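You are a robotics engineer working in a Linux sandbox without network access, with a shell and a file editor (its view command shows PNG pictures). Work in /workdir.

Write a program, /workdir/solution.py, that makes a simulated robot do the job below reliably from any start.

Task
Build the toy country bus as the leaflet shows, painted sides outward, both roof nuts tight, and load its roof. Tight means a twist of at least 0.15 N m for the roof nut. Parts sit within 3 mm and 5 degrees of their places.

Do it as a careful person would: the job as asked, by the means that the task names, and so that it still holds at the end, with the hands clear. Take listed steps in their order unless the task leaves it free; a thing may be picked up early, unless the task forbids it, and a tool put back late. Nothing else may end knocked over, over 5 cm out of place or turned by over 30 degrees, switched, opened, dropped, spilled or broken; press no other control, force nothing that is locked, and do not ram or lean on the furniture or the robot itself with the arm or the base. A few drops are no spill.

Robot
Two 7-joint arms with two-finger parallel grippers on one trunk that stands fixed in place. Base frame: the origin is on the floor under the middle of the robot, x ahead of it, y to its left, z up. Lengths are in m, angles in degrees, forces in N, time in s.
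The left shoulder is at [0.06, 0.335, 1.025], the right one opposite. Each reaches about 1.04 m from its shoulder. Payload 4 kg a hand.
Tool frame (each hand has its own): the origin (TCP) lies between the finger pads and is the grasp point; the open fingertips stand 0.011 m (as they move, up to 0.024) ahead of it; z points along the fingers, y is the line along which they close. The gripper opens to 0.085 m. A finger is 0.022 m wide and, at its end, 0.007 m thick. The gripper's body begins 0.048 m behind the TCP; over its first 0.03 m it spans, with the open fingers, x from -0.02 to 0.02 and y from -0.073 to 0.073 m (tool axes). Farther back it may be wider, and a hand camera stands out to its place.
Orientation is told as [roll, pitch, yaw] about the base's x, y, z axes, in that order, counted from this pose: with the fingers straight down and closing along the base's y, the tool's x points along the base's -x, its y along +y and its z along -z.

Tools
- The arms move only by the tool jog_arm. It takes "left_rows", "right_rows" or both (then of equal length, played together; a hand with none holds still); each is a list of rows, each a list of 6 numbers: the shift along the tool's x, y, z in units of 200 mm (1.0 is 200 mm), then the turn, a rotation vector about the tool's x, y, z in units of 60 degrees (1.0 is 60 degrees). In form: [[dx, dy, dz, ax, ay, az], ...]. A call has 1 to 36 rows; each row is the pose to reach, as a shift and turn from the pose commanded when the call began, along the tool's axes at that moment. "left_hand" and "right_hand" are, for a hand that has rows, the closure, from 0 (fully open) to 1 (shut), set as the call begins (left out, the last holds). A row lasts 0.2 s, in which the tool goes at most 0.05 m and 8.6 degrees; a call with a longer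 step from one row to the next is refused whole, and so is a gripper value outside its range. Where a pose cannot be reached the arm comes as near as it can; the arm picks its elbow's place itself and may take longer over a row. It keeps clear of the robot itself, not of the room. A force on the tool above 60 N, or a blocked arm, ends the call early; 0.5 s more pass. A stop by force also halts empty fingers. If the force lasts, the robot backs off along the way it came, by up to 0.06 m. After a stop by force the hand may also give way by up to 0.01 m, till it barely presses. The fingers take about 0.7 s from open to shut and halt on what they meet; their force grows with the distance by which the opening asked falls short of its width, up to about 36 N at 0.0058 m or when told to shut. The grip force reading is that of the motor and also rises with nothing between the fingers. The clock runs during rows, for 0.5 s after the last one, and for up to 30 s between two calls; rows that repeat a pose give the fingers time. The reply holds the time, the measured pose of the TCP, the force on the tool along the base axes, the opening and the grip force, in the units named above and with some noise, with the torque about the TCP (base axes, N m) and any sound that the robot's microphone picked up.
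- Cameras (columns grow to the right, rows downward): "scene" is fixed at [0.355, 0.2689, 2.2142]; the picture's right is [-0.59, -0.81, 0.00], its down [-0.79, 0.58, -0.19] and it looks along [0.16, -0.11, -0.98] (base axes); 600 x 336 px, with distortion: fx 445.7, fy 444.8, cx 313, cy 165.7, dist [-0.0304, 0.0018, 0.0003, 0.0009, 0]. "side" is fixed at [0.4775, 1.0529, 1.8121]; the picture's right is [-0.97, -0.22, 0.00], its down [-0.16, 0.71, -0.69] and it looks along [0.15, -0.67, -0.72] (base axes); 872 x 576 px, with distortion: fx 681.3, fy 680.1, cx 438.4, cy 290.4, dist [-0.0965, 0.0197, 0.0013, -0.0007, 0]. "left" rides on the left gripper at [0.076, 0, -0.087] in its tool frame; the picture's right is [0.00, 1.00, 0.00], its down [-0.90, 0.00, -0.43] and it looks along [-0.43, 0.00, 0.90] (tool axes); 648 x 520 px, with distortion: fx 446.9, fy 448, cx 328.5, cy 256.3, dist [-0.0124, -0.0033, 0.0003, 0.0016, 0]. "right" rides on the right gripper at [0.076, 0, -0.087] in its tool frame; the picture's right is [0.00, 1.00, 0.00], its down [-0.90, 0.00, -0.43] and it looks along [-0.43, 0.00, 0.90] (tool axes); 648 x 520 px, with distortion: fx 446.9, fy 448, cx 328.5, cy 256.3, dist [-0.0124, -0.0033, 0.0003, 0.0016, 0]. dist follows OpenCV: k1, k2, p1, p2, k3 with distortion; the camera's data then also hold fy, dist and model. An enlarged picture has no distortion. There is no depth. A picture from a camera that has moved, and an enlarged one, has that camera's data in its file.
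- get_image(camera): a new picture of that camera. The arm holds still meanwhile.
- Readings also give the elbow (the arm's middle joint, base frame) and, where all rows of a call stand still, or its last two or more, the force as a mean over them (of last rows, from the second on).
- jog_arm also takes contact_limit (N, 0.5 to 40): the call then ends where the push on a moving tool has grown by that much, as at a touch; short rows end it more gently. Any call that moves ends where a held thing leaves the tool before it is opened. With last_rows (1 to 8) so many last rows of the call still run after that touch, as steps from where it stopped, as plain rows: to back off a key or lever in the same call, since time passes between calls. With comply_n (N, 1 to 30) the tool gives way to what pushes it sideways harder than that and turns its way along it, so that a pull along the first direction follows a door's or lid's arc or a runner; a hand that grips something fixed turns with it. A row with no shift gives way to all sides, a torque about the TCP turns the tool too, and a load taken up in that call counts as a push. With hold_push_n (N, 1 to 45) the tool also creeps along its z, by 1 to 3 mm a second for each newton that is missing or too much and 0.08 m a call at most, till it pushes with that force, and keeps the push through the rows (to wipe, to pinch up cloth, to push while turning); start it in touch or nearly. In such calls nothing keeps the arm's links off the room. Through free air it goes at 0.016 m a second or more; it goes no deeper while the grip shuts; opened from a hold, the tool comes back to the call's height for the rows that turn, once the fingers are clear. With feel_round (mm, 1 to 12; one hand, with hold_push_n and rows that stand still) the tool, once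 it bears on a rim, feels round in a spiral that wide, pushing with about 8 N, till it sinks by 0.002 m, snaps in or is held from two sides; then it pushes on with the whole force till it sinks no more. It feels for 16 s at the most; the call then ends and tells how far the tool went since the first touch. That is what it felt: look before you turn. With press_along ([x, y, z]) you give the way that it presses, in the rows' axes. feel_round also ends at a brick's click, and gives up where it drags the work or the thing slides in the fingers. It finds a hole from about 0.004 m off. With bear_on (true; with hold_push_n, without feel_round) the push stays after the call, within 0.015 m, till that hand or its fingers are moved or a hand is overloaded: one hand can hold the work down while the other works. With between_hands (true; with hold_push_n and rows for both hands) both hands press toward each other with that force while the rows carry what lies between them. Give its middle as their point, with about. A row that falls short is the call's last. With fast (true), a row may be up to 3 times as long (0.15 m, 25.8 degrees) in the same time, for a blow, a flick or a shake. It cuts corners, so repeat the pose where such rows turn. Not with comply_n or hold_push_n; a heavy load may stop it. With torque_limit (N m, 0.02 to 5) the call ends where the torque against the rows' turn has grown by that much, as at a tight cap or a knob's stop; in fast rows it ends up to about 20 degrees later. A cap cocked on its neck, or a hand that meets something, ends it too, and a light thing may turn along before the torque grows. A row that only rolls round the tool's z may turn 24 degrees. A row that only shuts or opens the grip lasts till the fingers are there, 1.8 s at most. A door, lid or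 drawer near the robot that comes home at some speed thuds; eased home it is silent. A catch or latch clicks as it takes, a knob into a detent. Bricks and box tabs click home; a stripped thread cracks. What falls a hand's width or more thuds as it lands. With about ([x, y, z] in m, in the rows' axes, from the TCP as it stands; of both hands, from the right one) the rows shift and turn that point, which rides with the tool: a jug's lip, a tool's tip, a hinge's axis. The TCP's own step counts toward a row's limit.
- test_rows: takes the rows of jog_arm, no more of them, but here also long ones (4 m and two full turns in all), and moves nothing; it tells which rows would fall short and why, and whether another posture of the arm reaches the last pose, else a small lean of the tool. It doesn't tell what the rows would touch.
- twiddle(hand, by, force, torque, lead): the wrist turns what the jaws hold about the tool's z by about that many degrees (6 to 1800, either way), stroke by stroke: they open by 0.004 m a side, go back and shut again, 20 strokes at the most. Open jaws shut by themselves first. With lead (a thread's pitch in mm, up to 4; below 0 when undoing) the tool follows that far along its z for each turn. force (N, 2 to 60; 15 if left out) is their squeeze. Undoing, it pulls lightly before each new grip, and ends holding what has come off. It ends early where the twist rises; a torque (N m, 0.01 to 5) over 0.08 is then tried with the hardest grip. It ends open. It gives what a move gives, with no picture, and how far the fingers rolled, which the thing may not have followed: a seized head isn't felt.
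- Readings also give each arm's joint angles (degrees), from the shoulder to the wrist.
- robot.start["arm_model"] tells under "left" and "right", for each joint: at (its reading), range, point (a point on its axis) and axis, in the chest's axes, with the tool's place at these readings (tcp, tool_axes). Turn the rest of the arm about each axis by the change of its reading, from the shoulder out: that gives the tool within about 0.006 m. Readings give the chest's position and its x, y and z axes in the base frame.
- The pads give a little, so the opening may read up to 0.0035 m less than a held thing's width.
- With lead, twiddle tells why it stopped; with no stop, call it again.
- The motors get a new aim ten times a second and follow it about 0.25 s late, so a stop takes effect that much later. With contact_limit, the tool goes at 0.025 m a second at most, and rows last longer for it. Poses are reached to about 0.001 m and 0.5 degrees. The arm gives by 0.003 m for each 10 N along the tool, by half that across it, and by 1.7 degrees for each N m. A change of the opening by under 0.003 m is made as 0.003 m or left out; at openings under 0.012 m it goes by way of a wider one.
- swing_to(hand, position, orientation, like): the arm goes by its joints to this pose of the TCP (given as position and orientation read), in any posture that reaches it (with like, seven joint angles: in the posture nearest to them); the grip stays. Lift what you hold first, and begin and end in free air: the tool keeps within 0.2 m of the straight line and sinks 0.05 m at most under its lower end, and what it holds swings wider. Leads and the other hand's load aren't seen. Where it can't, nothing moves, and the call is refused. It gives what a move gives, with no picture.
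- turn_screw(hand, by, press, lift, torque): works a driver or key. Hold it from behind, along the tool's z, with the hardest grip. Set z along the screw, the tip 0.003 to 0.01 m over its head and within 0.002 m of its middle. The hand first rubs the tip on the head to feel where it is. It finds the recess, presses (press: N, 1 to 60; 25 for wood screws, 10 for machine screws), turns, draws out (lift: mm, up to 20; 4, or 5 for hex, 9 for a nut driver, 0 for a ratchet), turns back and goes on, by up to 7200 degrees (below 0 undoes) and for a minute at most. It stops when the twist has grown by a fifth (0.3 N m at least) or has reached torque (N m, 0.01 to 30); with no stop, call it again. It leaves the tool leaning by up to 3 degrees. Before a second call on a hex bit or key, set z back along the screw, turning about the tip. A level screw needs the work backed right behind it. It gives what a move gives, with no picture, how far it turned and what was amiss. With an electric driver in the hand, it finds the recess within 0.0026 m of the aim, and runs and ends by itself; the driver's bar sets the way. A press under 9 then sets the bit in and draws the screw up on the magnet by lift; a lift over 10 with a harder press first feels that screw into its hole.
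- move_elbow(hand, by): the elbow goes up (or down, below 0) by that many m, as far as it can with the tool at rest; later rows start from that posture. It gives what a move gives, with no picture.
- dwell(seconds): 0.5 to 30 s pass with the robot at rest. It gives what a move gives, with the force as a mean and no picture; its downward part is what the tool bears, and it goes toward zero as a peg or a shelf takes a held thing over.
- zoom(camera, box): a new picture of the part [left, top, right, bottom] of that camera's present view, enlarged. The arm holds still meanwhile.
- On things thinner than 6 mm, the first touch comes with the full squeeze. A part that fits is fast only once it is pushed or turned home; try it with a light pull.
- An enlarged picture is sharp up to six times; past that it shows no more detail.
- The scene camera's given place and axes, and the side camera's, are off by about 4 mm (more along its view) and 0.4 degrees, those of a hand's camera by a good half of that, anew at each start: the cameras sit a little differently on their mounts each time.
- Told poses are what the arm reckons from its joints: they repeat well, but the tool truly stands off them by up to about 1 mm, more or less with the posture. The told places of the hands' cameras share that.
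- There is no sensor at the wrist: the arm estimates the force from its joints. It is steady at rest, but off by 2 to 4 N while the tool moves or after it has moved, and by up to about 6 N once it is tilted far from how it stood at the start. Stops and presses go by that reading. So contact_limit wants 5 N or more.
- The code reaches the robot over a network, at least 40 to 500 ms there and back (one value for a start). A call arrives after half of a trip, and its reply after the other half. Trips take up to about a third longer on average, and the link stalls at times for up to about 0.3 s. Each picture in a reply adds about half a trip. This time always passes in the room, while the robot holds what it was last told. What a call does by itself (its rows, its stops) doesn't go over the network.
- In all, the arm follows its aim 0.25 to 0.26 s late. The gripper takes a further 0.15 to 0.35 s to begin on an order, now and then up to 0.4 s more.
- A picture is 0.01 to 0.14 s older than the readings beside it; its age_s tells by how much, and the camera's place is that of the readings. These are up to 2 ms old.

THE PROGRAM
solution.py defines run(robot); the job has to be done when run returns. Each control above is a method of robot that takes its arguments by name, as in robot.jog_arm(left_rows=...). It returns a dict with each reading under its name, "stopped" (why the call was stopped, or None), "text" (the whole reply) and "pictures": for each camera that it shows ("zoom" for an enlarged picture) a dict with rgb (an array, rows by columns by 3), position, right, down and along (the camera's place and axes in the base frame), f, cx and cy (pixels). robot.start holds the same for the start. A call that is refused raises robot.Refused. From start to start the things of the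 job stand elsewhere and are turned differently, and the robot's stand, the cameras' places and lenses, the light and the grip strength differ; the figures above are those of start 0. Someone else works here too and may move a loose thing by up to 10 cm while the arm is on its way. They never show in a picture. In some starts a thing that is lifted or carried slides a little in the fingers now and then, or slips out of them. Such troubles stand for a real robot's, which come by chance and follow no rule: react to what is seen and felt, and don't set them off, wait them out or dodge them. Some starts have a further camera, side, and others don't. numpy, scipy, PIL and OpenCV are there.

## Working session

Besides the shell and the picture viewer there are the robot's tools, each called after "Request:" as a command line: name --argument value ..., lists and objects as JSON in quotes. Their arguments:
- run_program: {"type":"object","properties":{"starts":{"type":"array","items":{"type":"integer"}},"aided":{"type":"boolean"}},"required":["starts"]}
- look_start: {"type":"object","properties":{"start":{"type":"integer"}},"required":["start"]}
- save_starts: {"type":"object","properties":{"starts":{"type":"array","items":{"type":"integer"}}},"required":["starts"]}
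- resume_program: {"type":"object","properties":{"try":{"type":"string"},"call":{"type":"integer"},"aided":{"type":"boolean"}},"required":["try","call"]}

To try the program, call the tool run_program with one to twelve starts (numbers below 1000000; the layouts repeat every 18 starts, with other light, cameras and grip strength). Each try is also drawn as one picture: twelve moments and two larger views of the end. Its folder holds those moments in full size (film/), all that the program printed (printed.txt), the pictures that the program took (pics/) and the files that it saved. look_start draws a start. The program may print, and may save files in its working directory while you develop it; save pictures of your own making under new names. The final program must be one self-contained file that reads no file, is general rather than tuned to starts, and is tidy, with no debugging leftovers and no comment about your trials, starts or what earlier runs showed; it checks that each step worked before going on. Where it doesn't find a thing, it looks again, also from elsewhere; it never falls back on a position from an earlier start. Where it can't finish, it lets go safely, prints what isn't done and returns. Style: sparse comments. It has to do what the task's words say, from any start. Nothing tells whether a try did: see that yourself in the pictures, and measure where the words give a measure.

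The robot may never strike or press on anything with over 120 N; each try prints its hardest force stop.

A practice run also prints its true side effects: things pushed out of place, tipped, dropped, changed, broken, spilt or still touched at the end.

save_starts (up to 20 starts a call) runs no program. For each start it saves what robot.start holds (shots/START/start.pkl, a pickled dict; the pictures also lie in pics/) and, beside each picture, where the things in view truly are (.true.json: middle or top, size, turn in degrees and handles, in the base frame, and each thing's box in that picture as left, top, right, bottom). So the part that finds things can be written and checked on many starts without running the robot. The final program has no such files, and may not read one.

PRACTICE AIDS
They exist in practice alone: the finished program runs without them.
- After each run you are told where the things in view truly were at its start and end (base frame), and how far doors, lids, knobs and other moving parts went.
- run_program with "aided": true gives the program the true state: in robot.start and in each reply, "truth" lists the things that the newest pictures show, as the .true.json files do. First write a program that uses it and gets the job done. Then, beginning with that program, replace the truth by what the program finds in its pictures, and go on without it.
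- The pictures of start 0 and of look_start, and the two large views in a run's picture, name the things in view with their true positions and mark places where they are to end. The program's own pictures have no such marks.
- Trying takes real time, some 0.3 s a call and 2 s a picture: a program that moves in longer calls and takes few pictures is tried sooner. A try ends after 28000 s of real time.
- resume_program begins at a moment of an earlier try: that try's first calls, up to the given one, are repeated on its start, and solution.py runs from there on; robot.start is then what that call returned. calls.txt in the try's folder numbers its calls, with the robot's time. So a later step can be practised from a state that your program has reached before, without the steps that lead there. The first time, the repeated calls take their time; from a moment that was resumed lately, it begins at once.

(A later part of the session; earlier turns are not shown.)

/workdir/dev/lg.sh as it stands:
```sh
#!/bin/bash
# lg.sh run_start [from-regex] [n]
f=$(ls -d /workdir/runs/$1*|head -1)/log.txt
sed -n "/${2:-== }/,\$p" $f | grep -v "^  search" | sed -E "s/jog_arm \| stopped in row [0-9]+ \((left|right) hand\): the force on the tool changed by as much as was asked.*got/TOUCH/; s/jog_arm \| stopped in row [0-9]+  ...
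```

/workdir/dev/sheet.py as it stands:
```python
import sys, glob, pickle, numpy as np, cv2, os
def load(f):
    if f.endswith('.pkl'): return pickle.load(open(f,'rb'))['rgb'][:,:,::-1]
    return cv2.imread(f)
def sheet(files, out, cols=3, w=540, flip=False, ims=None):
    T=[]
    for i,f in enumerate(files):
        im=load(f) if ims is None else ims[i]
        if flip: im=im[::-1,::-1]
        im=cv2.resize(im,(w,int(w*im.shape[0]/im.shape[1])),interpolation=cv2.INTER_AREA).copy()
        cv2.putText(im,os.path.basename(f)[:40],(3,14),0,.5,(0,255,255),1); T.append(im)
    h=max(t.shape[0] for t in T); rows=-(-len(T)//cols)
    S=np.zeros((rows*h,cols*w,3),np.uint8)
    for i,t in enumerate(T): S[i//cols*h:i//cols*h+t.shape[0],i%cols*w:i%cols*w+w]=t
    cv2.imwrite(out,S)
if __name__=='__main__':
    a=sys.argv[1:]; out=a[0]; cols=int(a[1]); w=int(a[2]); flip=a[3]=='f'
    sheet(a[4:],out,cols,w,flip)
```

```bash
cd /workdir; cat src/p8_job.py
```

```text
# ---------------------------------------------------------------- building the bus

PEG, STUD = 9 * MM, 16 * MM
TOUCH, PATIENCE, AWKWARD = 6, 8, -2.5
BERTH = (-0.255, -0.11, 0)
HANDLES = {'bonnet': 0.5, 'windscreen': 1.0, 'orange seat': 0.0, 'purple seat': 0.2}
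DROPS = {'board': 11 * MM}
SEARCH = [(0, 0, 0), (0, 0, 0), (1.5, 0, 0), (-1.5, 0, 0), (0, 1.5, 0), (0, -1.5, 0),
          (3, 0, 0), (-3, 0, 0), (0, 0, 1.5), (0, 0, -1.5)]
TORQUE, PROOF, PITCH = 0.3, 0.23, 1 * MM


def variants(shape, T, half=False):
    """The poses that come to the same as T."""
    spins = range(0, 180 if half else 360, 30) if shape.is_round and abs(T[2, 2]) > 0.995 else [0]
    return [T @ turn('z', angle) for angle in spins]


class Builder(Bench):
    def __init__(self, robot):
        super().__init__(robot)
        self.focus = self.chassis

    # ------------------------------------------------------------ taking and standing down

    def plan(self, thing, goals, start=None, **limits):
        """The best way to carry a thing, from its own place or another, to one of the goals."""
        after = self.relief([thing])
        start = thing.pose if start is None else start
        before = Relief(self.placed([thing]) + [(thing.shape, start)], self.table)
        starts = [(T, 0.0) for T in variants(thing.shape, start, half=True)]
        return best_plan(self.arms, thing.shape, starts, goals, before, after, **limits)

    def take(self, thing, plan):
        """Looks at the thing from close by and grasps it."""
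        arm, twirl, self.focus = plan.arm, inv(thing.pose) @ plan.start, thing
        look = plan.start @ plan.grasp @ frame((0, 0, -35 * MM))
        self.travel(arm, arm.within(raised(look, max(0, self.headroom(arm, self.relief(), look, plan.opening)))), plan.opening)
        if not self.confirm(thing.base or thing, arm.look()) or thing.shape.offset(thing.pose @ twirl, plan.start) > 7 * MM:
            raise Trouble(f'the {thing.kind} is not where it was')
        thing.pose = thing.pose @ twirl
        goal = thing.pose @ plan.grasp
        self.travel(arm, raised(goal, max(8 * MM, self.headroom(arm, self.relief(), goal, grade=4))))
        if arm.glide(goal, step=10 * MM, contact_limit=TOUCH) and arm.tool[2, 3] > goal[2, 3] + 3 * MM:
            raise Trouble(f'something is in the way of the {thing.kind}')
        arm.span = plan.width
        if arm.jaws(0) > plan.width + 2 * MM or not arm.grips():
            arm.jaws(plan.opening)
            raise Trouble(f'the fingers missed the {thing.kind}')
        arm.held, slip = thing, untwist(inv(arm.tool) @ goal) * (1, 0, 1, 0, 1, 0)
        arm.grip = arm.first_grip = twist(slip) @ inv(plan.grasp)

    def let_go(self, arm, play=5 * MM):
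        arm.held.pose, arm.held = arm.tool @ arm.grip, None
        arm.jaws(min(WIDE, arm.span + play))

    def set_down(self, arm, goal):
        """Lays the held part on the table and sees that it stays as laid."""
        thing = arm.held
        self.travel(arm, raised(goal @ inv(arm.grip), 15 * MM))
        for _ in range(3):
            self.confirm_held(arm, arm.look())
            if gap(thing.pose, goal)[1] < 3:
                break
            self.travel(arm, raised(goal @ inv(arm.grip), 15 * MM))
        self.move(arm, raised(goal @ inv(arm.grip), 6 * MM))
        arm.glide(raised(goal @ inv(arm.grip), -6 * MM), step=3 * MM, contact_limit=TOUCH)
        self.let_go(arm, 10 * MM)
        thing.pose = thing.shape.laid(thing.pose, self.level)
        self.move(arm, arm.within(arm.tool @ frame((0, 0, -35 * MM))), step=15 * MM)
        if not self.confirm(thing, arm.look()):
            raise Trouble(f'the {thing.kind} did not stay as it was laid')

    def spots(self, thing, rests, banned=(), elbow_room=45 * MM):
        """Free places on the table, the handiest first: for each, the thing's poses there with their costs."""
        shape, relief = thing.shape, Relief(self.placed([thing]) + list(banned), self.table)
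        grid = table_grid(self.table, 12 * MM)[:28].reshape(-1, 3)
        stances = [(turn('z', yaw_of(self.chassis.pose) + angle) @ rest, 0 if shape.is_round else abs(angle) / 90)
                   for rest in rests for angle in (0, -30, 30, -60, 60, -90, 90, -120, 120, -150, 150, 180)]
        gaps = []
        for T, _ in stances:
            points = grid[:, None] + apply(T, shape.cloud[::4])
            gaps.append(relief.clearance(points) * on_table(self.table, points, 15 * MM).all(1))
        far = np.min([np.linalg.norm((grid - arm.shoulder)[:, :2], axis=1) for arm in self.arms], axis=0)
        brink = np.abs(apply(inv(self.table), grid)[:, :2]) - SHAPES['table'].points.max(0)[:2]
        edge = np.maximum(brink + (elbow_room, 100 * MM), 0) @ (1, 0.5)
        score = (np.minimum(gaps[0], elbow_room) - 0.5 * np.maximum(far - 0.63, 0) - edge
                 - 0.04 * np.linalg.norm(grid - thing.pose[:3, 3], axis=1)) - (gaps[0] < 15 * MM)
        while score.max() > -0.2:
            k = score.argmax()
            yield [(frame(grid[k]) @ T, cost) for (T, cost), left in zip(stances, gaps) if left[k] >= 15 * MM]
            score[np.linalg.norm(grid - grid[k], axis=1) < elbow_room + 5 * MM] = -1

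    def leading_to(self, thing, stances, goals, **limits):
        """Those of the stances from which one carry reaches a goal, each with the cost of that."""
        plans = ((T, self.plan(thing, goals, T, **limits)) for T, _ in stances)
        return [(T, 2 - plan.merit / 2) for T, plan in plans if plan]

    def stages(self, thing, banned, choose):
        """The sets of poses by way of which a thing comes to stand in a free place, the last set first."""
        for turnings, elbow_room in ((0, 45 * MM), (3, 80 * MM)):
            rests = thing.shape.rests if turnings else thing.shape.rests[:1]
            for stances in itertools.islice(self.spots(thing, rests, banned, elbow_room), 12):
                stages = [self.plan(thing, stances) and choose([stance for stance in stances if stance[0][2, 2] > 0.99])]
                while stages[-1]:
                    if self.plan(thing, stages[-1]):
                        return stages
                    stances = [stance for stance in stances if not any(stance[0] is T for T, _ in stages[-1])]
                    stages.append(len(stages) <= turnings and self.leading_to(thing, stances, stages[-1]))

    def carry(self, thing, stages):
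        fallen = not thing.stands
        for goals in reversed(stages):
            plan = self.plan(thing, goals)
            if not plan:
                raise Trouble(f'no grasp serves to turn the {thing.kind}')
            self.take(thing, plan)
            self.set_down(plan.arm, plan.goal)
        if fallen:
            self.orient(thing)

    def restand(self, thing, banned=(), choose=list):
        """Stands a loose thing upright in a free place, turning it over step by step if it has fallen.

        Where the hand has no room for that, a neighbour is moved away first."""
        relief = Relief([(thing.shape, thing.pose)], self.table)
        gaps = {t: relief.clearance(apply(t.pose, t.shape.cloud)) for t in self.loose() if t is not thing}
        neighbours = sorted((t for t in gaps if gaps[t] < 50 * MM), key=gaps.get)
        while not (stages := self.stages(thing, banned, choose)):
            if not neighbours:
                raise Trouble(f'the hand has no room to move the {thing.kind}')
            other = neighbours.pop(0)
            self.carry(other, self.stages(other, [*banned, (other.shape, other.pose)], list) or [])
        self.carry(thing, stages)

    def put_aside(self, arm):
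        """Lays down what the hand holds, where that is easiest with the grip as it is."""
        thing, relief = arm.held, self.relief()
        self.confirm_held(arm, arm.look())

        def effort(goal):
            tool = goal @ inv(arm.grip)
            return max(hand_lift(relief, arm.span + 10 * MM, tool[:3, :3], tool[None, :3, 3], 1)[0], 0) + max(10 * MM - arm.ease(tool), 0)

        spots = itertools.islice(self.spots(thing, [thing.shape.rest_like(thing.pose)]), 12)
        self.set_down(arm, min((T for stances in spots for T, _ in stances), key=effort))

    # ------------------------------------------------------------ fitting parts

    def line_up(self, arm, base, place, height):
        """Brings the held part to that height over its place, going by the pictures."""
        thing = arm.held
        for _ in range(4):
            view = arm.look()
            if not self.confirm_held(arm, view):
                raise Trouble(f'the {thing.kind} is not seen in the fingers')
            if thing is not self.roof and not self.confirm(base, view):
                raise Trouble('the bus is not seen under the hand')
            goal = base.pose @ place
            above, beside = thing.shape.misfit(thing.pose, goal)
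            if above < height + 4 * MM and beside < 0.7 * MM:
                return
            if above > height + 4 * MM or beside > 3 * MM:
                self.move(arm, raised(goal, max(height, (thing.pose - goal)[2, 3])) @ inv(arm.grip))
            if arm.glide(raised(goal, height) @ inv(arm.grip), step=10 * MM, contact_limit=TOUCH):
                self.move(arm, raised(arm.tool, 6 * MM))
            elif above < height + 4 * MM and beside < 2 * MM:
                return
            arm.settle()

    def hover(self, arm, goal, height):
        """Carries the held part over the goal, or a little aside where something tall is close."""
        relief = self.relief()
        poses = [goal @ frame((x * MM, 0, 0)) @ inv(arm.grip) for x in (0, 8, -8)]
        heights = [max(height, self.headroom(arm, relief, T, grade=3)) for T in poses]
        k = np.argmin(np.add(heights, (0, 30 * MM, 30 * MM)))
        self.travel(arm, arm.within(raised(poses[k], heights[k])))

    def insert(self, arm, base, place, drop):
        """Lowers the held part onto its pegs, trying round about them if it misses."""
        thing = arm.held
        height = max((STUD if thing is self.roof else PEG) + 3 * MM, drop + MM)
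        floor = (base.pose @ place @ inv(arm.grip))[2, 3] + drop
        self.hover(arm, base.pose @ place, height + 7 * MM)
        closing = yaw_of(inv(arm.grip) @ turn('z', 90))
        for along, across, swivel in SEARCH:
            shift = apply(turn('z', closing), (across * MM, along * MM, 0))
            aim = place @ upright(*shift, np.degrees(swivel * MM / thing.shape.radius))
            self.line_up(arm, base, aim, height)
            if self.slide_home(arm, base.pose @ aim, floor) if drop else self.lower_home(arm, base, aim):
                return
            self.move(arm, raised(arm.tool, max(height - (thing.pose - base.pose @ place)[2, 3], 4 * MM)))
        raise Trouble(f'the {thing.kind} did not go onto its pegs')

    def lower_home(self, arm, base, place):
        """The pegs need no push, and a push on an overhang would tip the bus."""
        arm.glide(raised(base.pose @ place, MM) @ inv(arm.grip), step=2 * MM, contact_limit=TOUCH)
        view = arm.look()
        seen = self.confirm_held(arm, view) and (arm.held is self.roof or self.confirm(base, view))
        return seen and arm.held.shape.misfit(arm.held.pose, base.pose @ place)[0] < 4.5 * MM

    def slide_home(self, arm, goal, floor):
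        """Where the fingers can't follow the part down, it slides onto its pegs between them."""
        low = goal @ inv(arm.grip)
        low[2, 3] = max(low[2, 3], floor)
        arm.glide(low, step=3 * MM, contact_limit=TOUCH)
        arm.jaws(arm.span + 2.5 * MM)
        top = apply(goal, arm.held.shape.points)[:, 2].max()
        over = raised(low, top + 3.5 * MM - apply(low, hand_cloud(12)[0])[:, 2].min())
        arm.glide(over)
        if arm.jaws(0) < arm.span - 5 * MM:
            arm.glide(raised(over, -9 * MM), step=3 * MM, contact_limit=15)
            arm.glide(over)
            arm.grip = inv(arm.tool) @ goal
            return True
        arm.jaws(arm.span + 2.5 * MM)
        arm.glide(raised(low, floor - low[2, 3]), step=3 * MM, contact_limit=TOUCH)
        arm.jaws(0)
        arm.held.pose = raised(goal, PEG - 2 * MM)
        arm.grip = arm.first_grip = inv(arm.tool) @ arm.held.pose
        return False

    def set_on_stud(self, arm, base, place):
        self.hover(arm, base.pose @ place, 18 * MM)
        self.line_up(arm, base, place, 11 * MM)
        arm.glide(raised(base.pose @ place, 2 * MM) @ inv(arm.grip), step=3 * MM, contact_limit=TOUCH)

    def screw_down(self, arm, base, place):
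        """Turns the nut in the fingers until it is down and has twice withstood the twist.

        A weak grip slips on the tight nut at the full torque, so the proof is made with less."""
        nut, arm.held, stops, rolled = arm.held, None, 0, 0
        for _ in range(9):
            angle, tight = arm.tighten(PROOF if stops or rolled / 360 * PITCH > THREAD else TORQUE, PITCH)
            stops, rolled = (stops + 1) * tight, rolled + angle
            view = arm.look()
            self.confirm(base, view)
            seat = base.pose @ place
            guess = raised(seat, np.clip(arm.tool[2, 3] - fingertip(arm.span) - seat[2, 3] - 3 * MM, 0, THREAD))
            nut.pose, quality, _ = fit(nut.shape, guess, [view], np.r_[0.4 * MM, 0.4 * MM, 3 * MM, np.radians([0.1, 0.1, 15])],
                                       self.placed([nut]))
            height = (nut.pose - seat)[2, 3]
            if stops >= 2 and (height < PLAY or rolled / 360 * PITCH > THREAD - 2 * MM):
                return
            if quality < SURE:
                break
            self.move(arm, tool_pose(seat[:3, 3] + (max(height, 0) + 3 * MM + fingertip(arm.span)) * UP, arm.attitude(arm.aim)[0]))
        raise Trouble('the nut did not come down tight')

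    def check(self, arm, thing, base, place):
        """Draws the hand back and sees whether the part sits in its place."""
        thing.pose = base.pose @ place
        self.move(arm, raised(arm.tool, 30 * MM))
        view = arm.look()
        self.confirm(base, view)
        thing.pose, quality, _ = self.refit(thing.shape, base.pose @ place, [view], spread(0.8, 0.6), spread(4, 4), [thing])
        if quality < SURE or max(thing.shape.misfit(thing.pose, base.pose @ place)) > 3 * MM:
            raise Trouble(f'the {thing.kind} does not sit in its place')

    def fetch(self, thing, goal):
        """The plan that takes a part to its place, after standing it elsewhere if no grasp serves both ends."""
        limits = dict(leans=(0,)) if thing.kind == 'nut' else {}
        goals = [(raised(T, DROPS.get(thing.kind, 0)), 0) for T in variants(thing.shape, goal)]
        plan = (thing.pose[2, 2] > 0.995 if thing.shape.is_round else thing.stands) and self.plan(thing, goals, **limits)
        if not plan or plan.merit < AWKWARD:
            self.restand(thing, choose=lambda stances: self.leading_to(thing, stances, goals, **limits))
            plan = self.plan(thing, goals, **limits)
        if not plan:
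            raise Trouble(f'no grasp takes the {thing.kind} to its place')
        return plan

    def install(self, thing, step):
        (base, place), seated = self.site(step), self.sits(thing, step)
        if seated:
            thing.pose = raised(base.pose @ place, max((thing.pose - base.pose @ place)[2, 3], 0))
        plan = self.fetch(thing, base.pose @ place)
        arm, drop = plan.arm, DROPS.get(thing.kind, 0)
        place = inv(base.pose) @ raised(plan.goal, -drop)
        if thing is self.roof:
            self.travel(arm, arm.within(raised(plan.goal @ plan.grasp, 20 * MM)), WIDE)
            self.confirm(base, arm.look())
        self.take(thing, plan)
        if thing.kind == 'nut':
            if not seated:
                self.set_on_stud(arm, base, place)
            self.screw_down(arm, base, place)
        else:
            self.insert(arm, base, place, drop)
            self.let_go(arm)
        self.check(arm, thing, base, place)

    # ------------------------------------------------------------ bringing the bus within reach

    def drag(self, goal):
        """Slides the bus to the goal by a part that is fitted on it, if one can be grasped."""
        bus, shift = self.family(self.chassis), goal @ inv(self.chassis.pose)
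        before, after = self.relief(), self.relief(bus)
        plans = {t: best_plan(self.arms, t.shape, [(t.pose, HANDLES[t.kind])], [(shift @ t.pose, 0)], before, after)
                 for t in bus if t.kind in HANDLES}
        handle = max((t for t in plans if plans[t]), key=lambda t: plans[t].merit, default=None)
        if not handle:
            return
        arm, relative = plans[handle].arm, inv(self.chassis.pose) @ handle.pose
        self.take(handle, plans[handle])
        arm.held, tool = None, goal @ relative @ inv(arm.grip)
        arm.glide(raised(tool, arm.tool[2, 3] - tool[2, 3]), step=12 * MM)
        T = arm.tool @ arm.grip @ inv(relative)
        self.put(self.chassis, upright(*T[:2, 3], goal[2, 3], yaw_of(T)))
        arm.jaws(plans[handle].opening)
        self.move(arm, raised(arm.tool, 45 * MM))
        if not self.confirm(self.chassis, arm.look()):
            raise Trouble('the bus did not follow the hand')

    def swept(self, goal):
        """The chassis's poses on its way to the goal."""
        T = self.chassis.pose
        return [upright(*(T + share * (goal - T))[:3, 3], yaw_of(T) + share * wrap(yaw_of(goal) - yaw_of(T)))
                for share in np.linspace(0, 1, 9)]

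    def nudge(self):
        """Draws the bus as near to the shoulders as the loose things allow."""
        relief, T = self.relief(self.family(self.chassis)), self.chassis.pose
        outline = self.chassis.shape.cloud[::3]
        needed = min(38 * MM, relief.clearance(apply(T, outline)))

        def effort(U):
            places = apply(U, np.array([(-158, 0, 0), (SEAT_X['green'], 0, 0), (SEAT_X['teal'], 0, 0)]) * MM)
            reach = np.min([np.linalg.norm((places - arm.shoulder)[:, :2], axis=1) for arm in self.arms], axis=0)
            return np.maximum(reach - 0.68, 0).sum() + 0.1 * gap(T, U)[0] + abs(wrap(yaw_of(U) + 90)) * 0.5 * MM

        poses = [frame((-dx * MM, dy * MM, 0)) @ T @ turn('z', angle)
                 for dx in range(0, 130, 8) for dy in range(-20, 110, 10) for angle in range(-12, 13, 3)]
        for goal in sorted(poses, key=effort):
            if effort(goal) > effort(T) - 25 * MM:
                return
            if (relief.clearance(apply(goal, outline)) >= needed
                    and min(relief.clearance(apply(U, outline)) for U in self.swept(goal)) > 8 * MM):
                return self.drag(goal)

    def berth_pose(self):
        """Where both hands reach the bus from straight above."""
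        return upright(*apply(self.table, BERTH)[:2], self.chassis.pose[2, 3], yaw_of(self.table) - 90)

    def clear_lane(self, things, goal):
        """Stands aside those of the things that lie on the bus's way to the goal."""
        lane = [(self.chassis.shape, T) for T in self.swept(self.berth_pose()) + [self.chassis.pose]]
        relief = Relief([(self.chassis.shape, T) for T in self.swept(goal)], self.table)
        for thing in sorted(things, key=lambda t: t.pose[0, 3]):
            if relief.clearance(apply(thing.pose, thing.shape.cloud)) < 12 * MM:
                self.restand(thing, lane)

    def make_way(self, thing):
        """Brings the bus nearer, as far as the next part needs it, and keeps it free of loose things."""
        berth = self.berth_pose()
        if thing.kind == 'green seat':
            self.clear_lane([t for t in self.loose() if t.kind == 'board'], berth)
        if thing.kind in ('grille', 'green seat'):
            self.nudge()
        if thing.kind in ('board', 'roof') and self.chassis.shape.offset(self.chassis.pose, berth) > 30 * MM:
            self.clear_lane(self.loose(), berth)
            self.drag(berth)
        self.clear_lane([t for t in self.loose() if t is not thing], self.chassis.pose)

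    # ------------------------------------------------------------ the job

    def steps_left(self):
        return [k for k in range(len(STEPS)) if k not in [thing.step for thing in self.things]]

    def do_step(self, step):
        parts = [thing for thing in self.loose() if thing.kind == STEPS[step][0]]
        thing = self.focus = max(parts, key=lambda t: (self.sits(t, step), t is self.focus))
        if not self.sits(thing, step):
            self.make_way(thing)
        if thing.kind == 'nut' or not self.sits(thing, step):
            self.install(thing, step)
        self.join(thing, step)

    def empty_hands(self):
        for arm in (a for a in self.arms if a.held):
            arm.jaws(0)
            if arm.grips():
                self.put_aside(arm)
            else:
                self.let_go(arm)

    def build(self):
        """Works through the steps. After any trouble, and at the end, it takes a new look at things."""
        self.survey()
        troubles, unsure = collections.Counter(), False
        while self.steps_left() or unsure:
            try:
                if unsure:
                    self.empty_hands()
                    self.review(self.focus if self.steps_left() else self.chassis)
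                    unsure = False
                else:
                    self.do_step(self.steps_left()[0])
                    unsure = not self.steps_left()
            except Trouble as trouble:
                print(f'Trouble: {trouble}.')
                unsure = True
            troubles[len(self.steps_left())] += unsure
            if max(troubles.values()) > PATIENCE:
                return

    def finish(self):
        """Lets go, draws the hands clear and tells what is left undone."""
        with contextlib.suppress(Trouble):
            self.empty_hands()
        for arm in self.arms:
            with contextlib.suppress(Trouble):
                self.park(arm)
        left = [STEPS[step][0] for step in self.steps_left()]
        print(f'Not done. Still to be fitted: {", ".join(left)}.' if left else 'The bus is built and loaded.')


def run(robot):
    builder = Builder(robot)
    try:
        builder.build()
    except Trouble as trouble:
        print(f'Stopping: {trouble}.')
    builder.finish()
```

```bash
cd /workdir; cat src/p6_plan.py; cat dev/hook.py dev/e8.py dev/h1.py dev/h3.py dev/h4.py
```

```text
# ---------------------------------------------------------------- room for the hand, and ways to grasp

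MARGINS = np.array([1, 2, 3, 5, 8, 12]) * MM
Plan = collections.namedtuple('Plan', 'merit arm start goal grasp width opening')


class Relief:
    """The height of all that stands on the table, in 1 mm cells, widened by each of the margins."""

    def __init__(self, placed, table):
        self.corner = table[:2, 3] - (0.45, 0.65)
        height = np.full((900, 1300), table[2, 3], np.float32)
        for shape, T in placed:
            for solid in shape.body:
                cells = self.cells(apply(T, solid.points))
                (i, j), (k, m) = cells.min(0), cells.max(0) + 1
                places = np.stack(np.mgrid[i:k, j:m], -1) * MM + self.corner
                normals = solid.planes[:, :3] @ T[:3, :3].T
                rate = np.where(np.abs(normals[:, 2]) < 1e-6, 1e-6, normals[:, 2])
                levels = (normals @ T[:3, 3] - solid.planes[:, 3] - places @ normals[:, :2].T) / rate
                top, bottom = levels[..., rate > 0].min(-1), levels[..., rate < 0].max(-1)
                height[i:k, j:m] = np.maximum(height[i:k, j:m], np.where(top >= bottom, top, 0))
        self.maps = []
        for margin, step in zip(MARGINS, np.diff(MARGINS, prepend=0)):
            size = 2 * round(step / MM) + 1
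            height = cv2.dilate(height, cv2.getStructuringElement(cv2.MORPH_ELLIPSE, (size, size)))
            self.maps.append(height + np.float32(0.5 * MM + 0.4 * margin))

    def cells(self, points):
        return np.clip(np.rint((points[..., :2] - self.corner) / MM).astype(np.int32), 0, (899, 1299))

    def distances(self):
        bare = self.maps[0] < self.maps[0].min() + MM
        return cv2.distanceTransform(bare.astype(np.uint8), cv2.DIST_L2, 5) * MM

    def clearance(self, points):
        """The level distance from a cloud of points to the nearest thing."""
        cells = self.cells(points)
        return self.distances[cells[..., 0], cells[..., 1]].min(-1)

    def lift(self, points, grade=-1):
        """How far a cloud of points must rise to keep that margin; below zero it may sink."""
        cells = self.cells(points)
        return (self.maps[grade][cells[..., 0], cells[..., 1]] - points[..., 2]).max(-1)


@functools.lru_cache(None)
def hand_cloud(millimetres):
    """Points on the fingers, and on the rest of the hand, in the tool frame."""
    solids = gripper(millimetres).body
    return (np.vstack([solid.sample(4 * MM) for solid in solids[:4]]),
            np.vstack([solid.sample((9 if solid.radius < 0.1 else 20) * MM) for solid in solids[4:]]))


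def hand_lift(relief, opening, axes, places, grade):
    """How far the hand, turned so and put at each of the places, must rise to keep a margin."""
    fingers, rest = hand_cloud(round(min(opening, WIDE) / MM))
    return np.maximum(relief.lift(places[:, None] + fingers @ axes.T, grade),
                      relief.lift(places[:, None] + rest @ axes.T, min(grade + 2, len(MARGINS) - 1)))


@functools.lru_cache(None)
def faces(shape):
    """Pairs of opposite faces that the pads can take: axis, middle, width, and a 1 mm map of them.

    The map reads 1 where both pads bear, and far below zero where something stands in their way."""
    spans = {(axis, *np.round([solid.points[:, axis].min(), solid.points[:, axis].max()], 4))
             for solid in shape.body if solid.radius > min(15 * MM, 0.9 * shape.radius) or solid.paint == 'brass'
             for axis in range(3)}
    spans |= {(axis, -high, high) for axis, low, high in spans if (axis, -high, -low) in spans}
    found = []
    for axis, low, high in sorted(spans):
        if 5.5 * MM < high - low < 76 * MM:
            plane = np.delete(np.arange(3), axis)
            corner, end = shape.points.min(0)[plane] - 1.5 * MM, shape.points.max(0)[plane] + 2 * MM
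            grid = np.stack(np.meshgrid(*map(np.arange, corner, end, (MM, MM)), indexing='ij'), -1)
            inside = [shape.holds(np.insert(grid, axis, level, -1))
                      for level in (low + 0.6 * MM, high - 0.6 * MM, low - 0.8 * MM, high + 0.8 * MM)]
            bearing = (inside[0] & inside[1]) - 1000.0 * (inside[2] | inside[3])
            if (bearing > 0).sum() > 30:
                found.append((axis, (low + high) / 2, high - low, corner, bearing))
    return found


@functools.lru_cache(50)
def holds(shape, up, leans):
    """Ways to hold a shape whose up is given: width, tool axes, TCP places and their merits, in its frame."""
    up, found = unit(up), []
    for axis, middle, width, corner, bearing in faces(shape):
        closing = np.eye(3)[axis]
        if abs(closing @ up) > 0.72 or (shape.is_round and axis == 0):
            continue
        plane = np.delete(np.arange(3), axis)
        rise = unit(up - closing * (closing @ up))
        side = np.cross(closing, rise)
        patch = np.insert(corner + np.argwhere(bearing > 0) * MM, axis, middle, 1)
        top, tip = (patch @ rise).max(), fingertip(width)
        centre = np.clip(shape.middle @ side, (patch @ side).min(), (patch @ side).max())
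        along = centre + np.r_[-85:-30:10, -25:26:2.5, 35:90:10] * MM
        along = along[(along > (patch @ side).min() - 25 * MM) & (along < (patch @ side).max() + 25 * MM)]
        u, v = np.meshgrid(along, top + np.arange(-10 * MM, tip, MM), indexing='ij')
        places = closing * middle + u.reshape(-1, 1) * side + v.reshape(-1, 1) * rise
        s, t = np.mgrid[-10:11:2, 1:37:2].reshape(2, -1) * MM
        for lean in np.radians(leans):
            ahead = side * np.sin(lean) - rise * np.cos(lean)
            across = np.cross(closing, ahead)
            pad = places[:, None] + s[:, None] * across + (tip - t)[:, None] * ahead
            cells = np.clip(np.rint((pad[..., plane] - corner) / MM).astype(int), 0, np.array(bearing.shape) - 1)
            touch = bearing[cells[..., 0], cells[..., 1]]
            area = 4 * np.where(touch > 0, t < 30 * MM, touch).sum(1)
            good = (area > 30) & ((touch > 0) @ t > 3.3 * MM * (touch > 0).sum(1))
            if good.any():
                share = np.maximum(touch[good], 0) / np.maximum(touch[good], 0).sum(1, keepdims=True)
                arm = np.einsum('ij,ijk->ik', share, pad[good]) - shape.middle
                merit = (4 * np.sqrt(np.minimum(area[good], 300) / 300) - 0.08 * np.abs(arm @ side) / MM
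                         - 0.01 * np.abs(arm @ rise) / MM - 0.1 * np.maximum(share @ t / MM - 16, 0)
                         - 1.5 * lean ** 2 - 4 * (closing @ up) ** 2)
                if shape.is_round and axis == 1:
                    aside = np.abs((places[good] - shape.middle) @ across) / MM
                    merit -= 0.3 * np.maximum(aside - 4, 0) if lean else 100 * (aside > 1)
                found += [(width, np.c_[sign * across, sign * closing, ahead], places[good], merit) for sign in (1, -1)]
    return sorted(found, key=lambda hold: -hold[3].max())


def room(relief, T, axes, places, openings):
    """For each TCP place on a part at T, the number of margins that the hand keeps there."""
    places = apply(T, places)
    _, first, column = np.unique(relief.cells(places) @ (1300, 1), return_index=True, return_inverse=True)
    kept = np.zeros(len(places), int)
    for grade, opening in enumerate(openings):
        floor = places[first, 2] + hand_lift(relief, opening, T[:3, :3] @ axes, places[first], grade)
        kept += (kept == grade) & (places[:, 2] >= floor[column])
        if kept.max() <= grade:
            break
    return kept


def strain(rise):
    """The cost of leaning the hand, from the upward part of its z axis."""
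    lean = np.arccos(np.clip(-rise, -1, 1))
    return 1.5 * lean ** 2 + 10 * max(lean - 0.95, 0) ** 2


def best_plan(arms, shape, starts, goals, before, after, leans=range(-60, 61, 5)):
    """The best way to take a part from one of its start poses to one of the goals, or None.

    Starts and goals are (pose, cost) pairs. before and after are the reliefs at the two ends."""
    worth = np.array([-np.inf, -3.0, -1.2, -0.5, 0.0])
    up = starts[0][0][2, :3]
    best = Plan(-20, *[None] * 6)
    for width, axes, places, merit in holds(shape, tuple(up.round(2)), leans):
        if merit.max() < best.merit:
            break
        level = [(T, cost + max(strain(T[2, :3] @ axes[:, 2]) - strain(up @ axes[:, 2]), 0))
                 for T, cost in goals if T[2, :3] @ axes[:, 2] < -0.15 and abs(T[2, :3] @ axes[:, 1]) < 0.2]
        openings = [width + 2 * margin + 2 * MM for margin in MARGINS[:4] if width + 2 * margin <= WIDE]
        ends = [(starts, before, openings), (level, after, [width + 4.5 * MM] * 4)]
        sample, rooms = frame(places[merit.argmax()], axes), {}
        for arm in arms if level else ():
            total, picks = merit, []
            for end, (poses, relief, widths) in enumerate(ends):
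                values = np.full((len(poses), len(places)), -np.inf)
                for k, (T, cost) in enumerate(poses):
                    tool = T @ sample
                    slack = arm.ease(tool)
                    if slack > -15 * MM:
                        if (end, k) not in rooms:
                            rooms[end, k] = room(relief, T, axes, places, widths)
                        low_view = max(66 * MM - tool[2, :3] @ CAMERA[:3, 3], 0) / (20 * MM)
                        sight_line = np.linspace(apply(T, (0, 0, 15 * MM)), (tool @ CAMERA)[:3, 3], 30)
                        blind = end and relief.lift(sight_line, 0) > 0
                        values[k] = worth[rooms[end, k]] - cost - low_view - blind + min(slack - 25 * MM, 0) / (25 * MM)
                total, picks = total + values.max(0), picks + [values.argmax(0)]
                if total.max() < best.merit:
                    break
            else:
                for n in np.argsort(-total)[:12]:
                    grasp, start, goal = frame(places[n], axes), starts[picks[0][n]][0], level[picks[1][n]][0]
                    if total[n] > best.merit and min(arm.ease(start @ grasp), arm.ease(goal @ grasp)) > 0:
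                        best = Plan(total[n], arm, start, goal, grasp, width, min(WIDE, openings[rooms[0, picks[0][n]][n] - 1]))
    return best if best.arm else None


# ---- development hooks
import pickle, time, os, traceback
LOG=None
def log(*a):
    LOG.write(' '.join(str(x) for x in a)+'\n'); LOG.flush()
class Counted:
    def __init__(s,r,n=0): s.r=r; s.n=n; s.start=r.start; s.t=0; s.last=r.start
    def __getattr__(s,k):
        f=getattr(s.r,k)
        if not callable(f) or isinstance(f,type): return f
        def g(**kw):
            s.n+=1; rep=f(**kw); s.t=rep.get('t',s.t); s.last=rep
            if rep.get('stopped') or k not in('jog_arm','get_image') or 'sound' in rep['text'] or 'reach' in rep['text']:
                log(f'   #{s.n} {k} |',' / '.join(l for l in rep['text'].split('\n') if not l.startswith(('left_','right_','chest','t:','left joints allow','right joints allow')))[:260].replace('the force on the tool changed by as much as was asked; the commanded pose now lies on the row\'s line, as far along as the tool got','TOUCH'),[np.round(rep[h+'_ft_force'],1).tolist() for h in HANDS if h+'_rows' in kw or kw.get('hand')==h])
            return rep
        return g
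def f3(v): return '('+' '.join('%.1f'%x for x in v)+')'
def delta(A,B):
    return f3((B-A)[:3,3]/MM)+f3(np.degrees(Rotation.from_matrix(B[:3,:3]@A[:3,:3].T).as_rotvec()))
def overlay(view, items, others=()):
    im=view.rgb[:,:,::-1].copy()
    for shape,T in items:
        p,a,w=shape.outline(apply(inv(T),view.eye)); P=apply(T,p); P=P[view.sees(P,others)]
        for u,v in view.project(P): cv2.circle(im,(int(u*16),int(v*16)),14,(255,0,255),-1,cv2.LINE_AA,4)
    return im
def spy(cls,name,before=None,after=None):
    f=getattr(cls,name)
    def g(s,*a,**k):
        if before: before(s,*a,**k)
        r=f(s,*a,**k)
        if after: after(s,r,*a,**k)
        return r
    setattr(cls,name,g)
def _refit(s,r,shape,T,views,near,far,without,axes=None,latest=None):
    n=s.robot.n; kind=without[0].kind; m=frame(shape.middle)
    log(f'   #{n} fit {kind}{" held" if axes is not None else ""} q{r[1]:.2f}',delta(T@m,r[0]@m))
    os.makedirs('fits',exist_ok=True); cv2.imwrite(f'fits/{n:04d}_{kind.replace(" ","")}.jpg',overlay(views[-1],[(shape,r[0])],s.placed(without)))
spy(Bench,'refit',after=_refit)
def _take(s,thing,p):
    a=p.arm; st=p.start@p.grasp; g=p.goal@p.grasp
    log(f' #{s.robot.n} t{s.robot.t:.0f} take {thing.kind} m{p.merit:.1f} {a.hand} w{p.width/MM:.0f} o{p.opening/MM:.0f} at {f3(p.grasp[:3,3]/MM)} yaw {a.attitude(st)[0]:.0f}>{a.attitude(g)[0]:.0f} lean {f3(a.attitude(st)[1])} ease {a.ease(st)/MM:.0f} {a.ease(g)/MM:.0f} from {f3(p.start[:2,3]/MM)} to {f3(p.goal[:2,3]/MM)}'+('' if min(p.start[2,2],p.goal[2,2])>0.99 else f' up {f2(p.start[2,:3])}>{f2(p.goal[2,:3])} lean2 {f3(a.attitude(g)[1])}'))
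spy(Builder,'take',_take,lambda s,r,t,p:log(f'   #{s.robot.n} gripped {p.arm.width/MM:.1f}',delta(inv(p.grasp),p.arm.grip)))
_misfit=Shape.misfit
def _mf(*a):
    r=_misfit(*a); import sys; n=sys._getframe(1).f_code.co_name
    if n!='sits' or r[1]<0.02: log('     misfit',n,f3(np.array(r)/MM))
    return r
Shape.misfit=_mf
def f2(v): return '('+' '.join('%.2f'%x for x in v)+')'
spy(Bench,'refind',lambda s,t,v:log(f' #{s.robot.n} REFIND {t.kind}'),lambda s,r,t,v:log('  refound',f3(t.middle/MM),f2(t.pose[2,:3]),round(yaw_of(t.pose))))
spy(Bench,'review',lambda s,t:dump(s,'review '+t.kind))
_sf=search_freely
def search_freely(sights,shape,places,level,others,last):
    m,T=_sf(sights,shape,places,level,others,last); log(f'  free m{m:.2f}',f3(apply(T,shape.middle)/MM),f2(T[2,:3]),round(yaw_of(T)))
    os.makedirs('fits',exist_ok=True); ims=[overlay(s.view,[(shape,T)],others) for s in sights[:4]]
    if len(ims)==4: cv2.imwrite(f'fits/{BENCH[0].robot.n:04d}_free.jpg',cv2.resize(np.vstack([np.hstack(ims[:2]),np.hstack(ims[2:])]),(648,520),interpolation=cv2.INTER_AREA))
    return m,T
BENCH=[]
_search=search
def search(sights,shape,*a):
    r=_search(sights,shape,*a); log('  search',next((k for k,v in SHAPES.items() if v is shape),'?'),' '.join(f'{m:.2f}{f3(T[:2,3]/MM)}{yaw_of(T):.0f}' for m,T in r[:3])); return r
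_ms=mark_score
def mark_score(sights,shape,T):
    r=_ms(sights,shape,T); log('  mark',shape.mark,round(r,2)); return r
_print=print
def print(*a):
    log("PRINT",*a)
    _print(str(a[0])[:110])
def dump(s,tag):
    idx={id(t):k for k,t in enumerate(s.things)}
    pickle.dump(dict(n=s.robot.n,table=s.table,things=[(t.pose,idx.get(id(t.base))) for t in s.things],steps=[t.step for t in s.things],focus=idx[id(s.focus)],active=s.arms.index(s.active) if s.active else None,
        arms=[(a.aim,a.mount,a.bias,a.readings,idx.get(id(a.held)),a.grip,a.span) for a in s.arms]),open(f'state_{s.robot.n}.pkl','wb'))
    log(f'== #{s.robot.n} t{s.robot.t:.0f} cpu{time.process_time():.0f} {tag}')
def load(s,f):
    d=pickle.load(open(f,'rb')); s.robot.n=d['n']; s.table=d['table']; s.active=None if d['active'] is None else s.arms[d['active']]
    for t,(p,b) in zip(s.things,d['things']): t.pose=p; t.base=None if b is None else s.things[b]
    if 'steps' in d:
        s.focus=s.things[d['focus']]
        for t,k in zip(s.things,d['steps']): t.step=k
    else:
        for t in s.things:
            if t.base: t.step=next(k for k in range(len(STEPS)) if STEPS[k][0]==t.kind and s.sits(t,k))
    s.survey=lambda:None
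    for a,(aim,mo,bi,re,h,gr,sp) in zip(s.arms,d['arms']): a.first_grip=gr; a.aim,a.mount,a.bias,a.readings,a.grip,a.span=aim,mo,bi,re,gr,sp; a.held=None if h is None else s.things[h]
spy(Builder,'do_step',lambda s,k:dump(s,STEPS[k][0]))
def begin(robot,state=None):
    global LOG
    LOG=open('log.txt','w')
    if state:
        st=pickle.load(open('/workdir/shots/0/start.pkl','rb'))
        for k in ('arm_model','chest position'): robot.start.setdefault(k,st[k])
    b=Builder(Counted(robot)); BENCH[:]=[b]
    if state: load(b,state)
    return b
def _held(s,arm,view,tag='held'):
    os.makedirs('held',exist_ok=True)
    pickle.dump(dict(png=cv2.imencode('.png',view.rgb)[1],K=view.K,pose=view.pose,tool=view.tool,width=arm.width,span=arm.span,kind=arm.held.kind,first=arm.first_grip,grip=arm.grip,table=s.table,
        others=[(t.kind,t.pose) for t in s.things if t is not arm.held and t.pose is not None]),open(f'held/{s.robot.n:04d}_{tag}.pkl','wb'))
spy(Bench,'confirm_held',_held)
if os.path.exists('/workdir/dev/REF'): spy(Builder,'take',after=lambda s,r,t,p:t.base or _held(s,p.arm,p.arm.view(p.arm.picture()),'ref'))
def run(robot):
    b=begin(robot)
    try: b.build()
    except (Trouble,SystemExit) as e: print('END '+repr(e))
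    except Exception: log(traceback.format_exc()); print('CRASH')
    b.finish()
from lib import *
def f3(v): return '('+' '.join('%.1f'%x for x in v)+')'
def getv(d):
    v=View.__new__(View); v.rgb=cv2.imdecode(d['png'],1); v.K=d['K']; v.pose=v.told=d['pose']; v.size=np.array(v.rgb.shape[1::-1]); v.tone=v.rgb.astype(np.float32)+40; v.tool=d['tool']
    v.blockers=[(Shape(gripper(round(d['width']/MM)).body[:10],spacing=1000),v.tool)]; return v
def cases(runs='021'):
    for f in sorted(sum([glob.glob(f'/workdir/runs/{r}_start*/held/*.pkl') for r in runs.split(',')],[])):
        d=pk(f); tag=f.split('start')[1].split('/')[0]+':'+os.path.basename(f)[:-4].lstrip('0').replace('_held','')
        if 'ref' in f:
            T=d['tool']@d['first']; dz=0.74-apply(T,SHAPES[d['kind']].points)[:,2].min(); old=d['first']; new=inv(d['tool'])@raised(T,dz*(abs(dz)<0.005))
        if np.allclose(d['first'],old): d['first']=new
        yield tag,d
def setup(d):
    v=getv(d); sh=SHAPES[d['kind']]; sag=2.0 if d['kind']=='roof' else 0.3; c=v.tool[:3,1]; l=unit(np.cross(c,UP)); axes=np.c_[l,c,np.cross(l,c)]
    near,far=(np.r_[a*MM,0.3*MM,dn*MM,np.radians([sag,dg,0.3])] for a,dn,dg in ((1,1,0.7),(3,6,5)))
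    return v,sh,v.tool@d['first'],near,far,[(SHAPES[k],T) for k,T in d['others']],axes
def dl(sh,A,B,axes):
    m=frame(sh.middle); A=A@m; B=B@m; t=(B-A)[:3,3]@axes/MM; r=np.degrees(Rotation.from_matrix(B[:3,:3]@A[:3,:3].T).as_rotvec())@axes
    return np.array([t[0],t[2],r[1]])
if __name__=='__main__':
    n=0; R={}
    for tag,d in cases(sys.argv[1]):
        v,sh,T,near,far,oth,axes=setup(d); c=fit(sh,T,[v],near,oth,axes); w=fit(sh,T,[v],far,oth,axes); n+=1
        gain=w.extent*(w.quality-0.6)-c.extent*(c.quality-0.6); win=w.quality>c.quality+0.05 and gain>0.06*c.extent+5
        R[tag]=(d['kind'],c.quality,w.quality,win,dl(sh,T,c.pose,axes),dl(sh,T,w.pose,axes))
        if (win or c.quality<0.72) and len(sys.argv)>2: print(tag,d['kind'],'q%.2f>%.2f'%(c.quality,w.quality),'WIN' if win else '',f3(dl(sh,T,w.pose,axes)))
    print(n); pickle.dump(R,open('/tmp/R.pkl','wb'))
from h1 import *
want=sys.argv[2].split(','); ims=[]
for tag,d in cases(sys.argv[1]):
    if tag in want:
        v,sh,T,near,far,oth,axes=setup(d); k=3.0
        a=overlay(v,[(sh,T)],k,25,oth); ims.append(cv2.resize(a,(760,760),interpolation=cv2.INTER_AREA))
cv2.imwrite('/workdir/v/s.jpg',np.hstack(ims),[1,92])
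import pickle,collections,numpy as np
R=pickle.load(open('/tmp/R.pkl','rb')); G=collections.defaultdict(list)
for k,v in R.items():
    if not v[3]: G[v[0].split()[-1],'ref' in k].append(np.r_[v[1],v[4],v[5]])
f=lambda a:' '.join('%5.2f'%x for x in a)
for (k,r),v in sorted(G.items()):
    v=np.array(v); print('%-10s %s n%3d'%(k,'ref ' if r else 'held',len(v)),'q%.2f'%v[:,0].mean(),'| near',f(np.median(v[:,1:4],0)),'sd',f(v[:,1:4].std(0)),'| wide',f(np.median(v[:,4:],0)))
```

```bash
cd /workdir/dev; export OMP_NUM_THREADS=1 OPENBLAS_NUM_THREADS=1; cat lib.py | head -40; cat build.sh; time python3 h1.py 021 v | head -100
```

```text
import glob, pickle, json, os, sys, time
for _f in sorted(glob.glob('/workdir/src/p[0-9]*.py')):
    exec(compile(open(_f).read(), _f, 'exec'))
sys.path.insert(0,'/workdir/dev')
from sheet import sheet
def pk(f): return pickle.load(open(f,'rb'))
def loadpic(f):
    d=json.load(open(f[:-4]+'.json')); d={k:(np.array(v) if isinstance(v,list) else v) for k,v in d.items()}
    d['rgb']=cv2.imread(f)[:,:,::-1].copy(); return d
def overlay(view, items, scale=1.0, crop=None, others=()):
    im=cv2.resize(view.rgb[:,:,::-1],None,fx=scale,fy=scale,interpolation=cv2.INTER_CUBIC).copy(); allp=[]
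    for shape,T in items:
        p,a,w=shape.outline(apply(inv(T),view.eye)); P=apply(T,p); P=P[view.sees(P,[o for o in others if o[1] is not T])]
        if len(P)==0: continue
        uv=(view.project(P)+0.5)*scale-0.5; allp.append(uv)
        for u,v in uv: cv2.circle(im,(int(u*16),int(v*16)),16,(255,0,255),-1,cv2.LINE_AA,4)
    if crop and allp:
        uv=np.vstack(allp); c=(uv.min(0)+uv.max(0))/2; h=max(uv.max(0)-uv.min(0))/2+crop
        M=np.array([[1,0,h-c[0]],[0,1,h-c[1]]]); im=cv2.warpAffine(im,M,(int(2*h),int(2*h)))
    return im
def tool(s,h): return frame(s[h+'_position'],Rotation.from_euler('xyz',s[h+'_orientation'],degrees=True).as_matrix()@np.diag([-1,1,-1]))
NAMES={'bus chassis':'chassis','radiator grille':'grille','bus bonnet':'bonnet','windscreen frame':'windscreen','bus tailboard':'tailboard','green bus seat':'green seat','orange bus seat':'orange seat','purple bus seat':'purple seat','teal bus seat':'teal seat','bus side board':'board','bus roof':'roof','roof crest':'crest','bus ladder':'ladder','toy coffee sack':'sack','toy orange load':'oranges'}
def truth_of(i):
    out=[]
    for t in json.load(open(f'/workdir/shots/{i%18}/pics/000_scene.true.json'))['things']:
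        n=NAMES[t['name']]; sh=SHAPES[n]; T=upright(*t['centre'][:2],0.74,t['yaw'])@frame((-sh.middle[0],-sh.middle[1],-sh.points[:,2].min())); out.append((n,T))
    return out
class FakeRobot:
    def __init__(s,i): s.start=pk(f'/workdir/shots/{i}/start.pkl')
TABLE0=frame((0.87,0.08,0.74))
def survey_views(i,run='011',with_start=False):
    r=FakeRobot(i); arms={h:Arm(r,h) for h in HANDS}; rec=pk(f'/workdir/runs/{run}_start{i}/survey.pkl'); views=[]
    for h,a in arms.items():
        pics=[p for hh,p,_ in rec if hh==h]+([r.start['pictures'][h]] if with_start else []); a.calibrate(pics); views+=[a.view(p) for p in pics]
    return views,arms,View(rec[-1][1])
#!/bin/bash
# usage: build.sh [extra files]  -> solution.py
cd /workdir; cat src/p[0-9]*.py "$@" > solution.py; python3 -m py_compile solution.py && wc -l solution.py
126:95 tailboard q0.84>0.96 WIN (-0.0 -5.4 1.2)
126:98 tailboard q0.80>0.95 WIN (-0.3 -5.9 1.8)
126:473 ladder q0.83>0.93 WIN (0.3 -5.2 -0.6)
126:484 ladder q0.83>0.92 WIN (0.2 -4.7 -0.5)
126:491 ladder q0.83>0.91 WIN (0.1 -4.9 -0.8)
126:501 ladder q0.84>0.93 WIN (0.1 -5.0 -0.6)
126:505 ladder q0.84>0.92 WIN (0.6 -5.2 -0.9)
126:512 ladder q0.82>0.92 WIN (0.4 -5.3 -0.5)
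126:515 ladder q0.84>0.92 WIN (0.2 -5.1 -0.6)
126:531 ladder q0.85>0.93 WIN (0.0 -4.8 -0.5)
126:533 ladder q0.84>0.92 WIN (0.0 -4.8 -0.0)
126:540 ladder q0.81>0.92 WIN (0.2 -4.5 -1.3)
130:322 board q0.82>0.97 WIN (-1.7 -1.1 -7.1)
130:326 board q0.80>0.93 WIN (-1.3 -2.7 -15.5)
130:338 board q0.75>0.91 WIN (4.9 10.9 -5.5)
130:342 board q0.70>0.82  (-0.3 7.6 -3.8)
130:350 board q0.70>0.82 WIN (1.4 8.6 -5.3)
130:368 board q0.75>0.93 WIN (-0.2 9.5 -2.7)
136:226 teal seat q0.78>0.93 WIN (2.0 -9.7 1.5)
136:229 teal seat q0.79>0.93 WIN (1.6 -7.5 1.5)
136:231 teal seat q0.78>0.92 WIN (1.7 -8.4 1.6)
136:233 teal seat q0.77>0.94 WIN (1.7 -7.7 1.4)
632
real	0m49.022s
user	0m47.833s
sys	0m0.801s
```

```bash
cd /workdir/dev; export OMP_NUM_THREADS=1 OPENBLAS_NUM_THREADS=1; python3 h4.py; python3 h3.py 021 136:226,130:338; W=170 ./lg.sh 021_start130 "#3[0-7][0-9] |misfit|PRINT" 200 | sed -n '/#31[0-9] .*take board/,/#37[5-9]/p' | head -80
```

```text
board      held n 41 q0.96 | near  0.00 -0.22 -0.00 sd  0.12  0.37  0.12 | wide -0.00 -0.60  0.13
board      ref  n 24 q0.98 | near  0.00 -0.24 -0.02 sd  0.03  0.23  0.08 | wide -0.00 -0.66  0.12
bonnet     held n 18 q0.93 | near  0.02  0.92  0.09 sd  0.58  1.01  0.21 | wide -0.03  0.96  0.11
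bonnet     ref  n  6 q0.93 | near  0.04  0.89 -0.00 sd  0.56  0.97  0.20 | wide -0.04  0.98  0.01
churn      held n 19 q0.80 | near -0.38  0.58 -0.01 sd  0.44  0.27  0.21 | wide -0.75  1.41 -0.24
churn      ref  n  7 q0.83 | near -0.29  0.41 -0.11 sd  0.58  0.19  0.17 | wide -0.82  1.24 -0.27
crest      held n 27 q0.90 | near  0.30 -0.19  0.01 sd  0.29  0.47  0.14 | wide  1.17 -3.48  1.23
crest      ref  n  6 q0.93 | near  0.29 -0.37 -0.06 sd  0.31  0.10  0.15 | wide  1.01 -1.56  0.25
grille     held n 20 q0.84 | near -0.08 -0.93  0.19 sd  0.25  0.68  0.30 | wide  0.62 -1.22  1.28
grille     ref  n  6 q0.85 | near -0.14 -0.74  0.08 sd  0.40  0.68  0.21 | wide  0.44 -1.24  0.70
ladder     held n 80 q0.85 | near -0.09 -0.40  0.01 sd  0.47  0.49  0.35 | wide  0.08 -0.49 -1.27
ladder     ref  n  7 q0.85 | near  0.09 -0.45 -0.16 sd  0.30  0.13  0.38 | wide  0.62 -0.40 -1.25
nut        held n 31 q0.96 | near  0.01  0.36 -0.11 sd  0.34  0.26  0.07 | wide -0.13  0.68 -0.63
nut        ref  n 20 q0.95 | near -0.00  0.41 -0.15 sd  0.30  0.31  0.08 | wide -0.18  0.92 -0.84
oranges    held n 21 q0.80 | near -0.04 -0.56  0.02 sd  0.36  0.43  0.22 | wide  0.10 -1.01  0.43
oranges    ref  n  7 q0.79 | near -0.02 -0.35  0.13 sd  0.17  0.36  0.09 | wide  0.32 -1.12  0.82
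roof       held n 18 q0.91 | near -0.04 -0.09  0.09 sd  0.31  0.46  0.16 | wide -0.03 -0.17  0.12
roof       ref  n  6 q0.90 | near  0.02  0.38  0.09 sd  0.34  0.59  0.18 | wide -0.02  0.64  0.02
sack       held n 26 q0.85 | near  0.31 -0.42 -0.11 sd  0.37  0.26  0.13 | wide  0.78 -0.86 -0.24
sack       ref  n 12 q0.84 | near  0.11 -0.33 -0.10 sd  0.42  0.39  0.22 | wide  0.28 -0.66 -0.11
seat       held n 85 q0.93 | near  0.19 -0.32 -0.07 sd  0.48  0.49  0.33 | wide  0.48 -1.21 -0.04
seat       ref  n 25 q0.93 | near  0.29 -0.07 -0.01 sd  0.49  0.57  0.22 | wide  0.48 -1.05  0.17
suitcase   held n 20 q0.94 | near  0.30 -0.67 -0.01 sd  0.29  0.27  0.10 | wide  0.66 -1.21 -0.04
suitcase   ref  n  7 q0.93 | near  0.30 -0.69 -0.02 sd  0.27  0.24  0.12 | wide  0.59 -1.40 -0.03
tailboard  held n 15 q0.92 | near  0.06 -0.50  0.00 sd  0.31  0.43  0.10 | wide  0.17 -1.89  0.76
tailboard  ref  n  6 q0.92 | near  0.10 -0.76 -0.03 sd  0.28  0.31  0.11 | wide  0.06 -2.91  0.73
wheel      held n 18 q0.93 | near -0.27 -0.02  0.02 sd  0.52  0.25  0.06 | wide -0.29 -0.16  0.10
wheel      ref  n  6 q0.92 | near -0.28  0.06  0.01 sd  0.47  0.27  0.07 | wide -0.30  0.10  0.09
windscreen held n 21 q0.89 | near  0.05  0.06 -0.04 sd  0.79  0.40  0.26 | wide -0.09  0.20  0.07
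windscreen ref  n  6 q0.92 | near  0.10  0.19  0.07 sd  0.50  0.29  0.15 | wide  0.13 -0.51 -0.11
```

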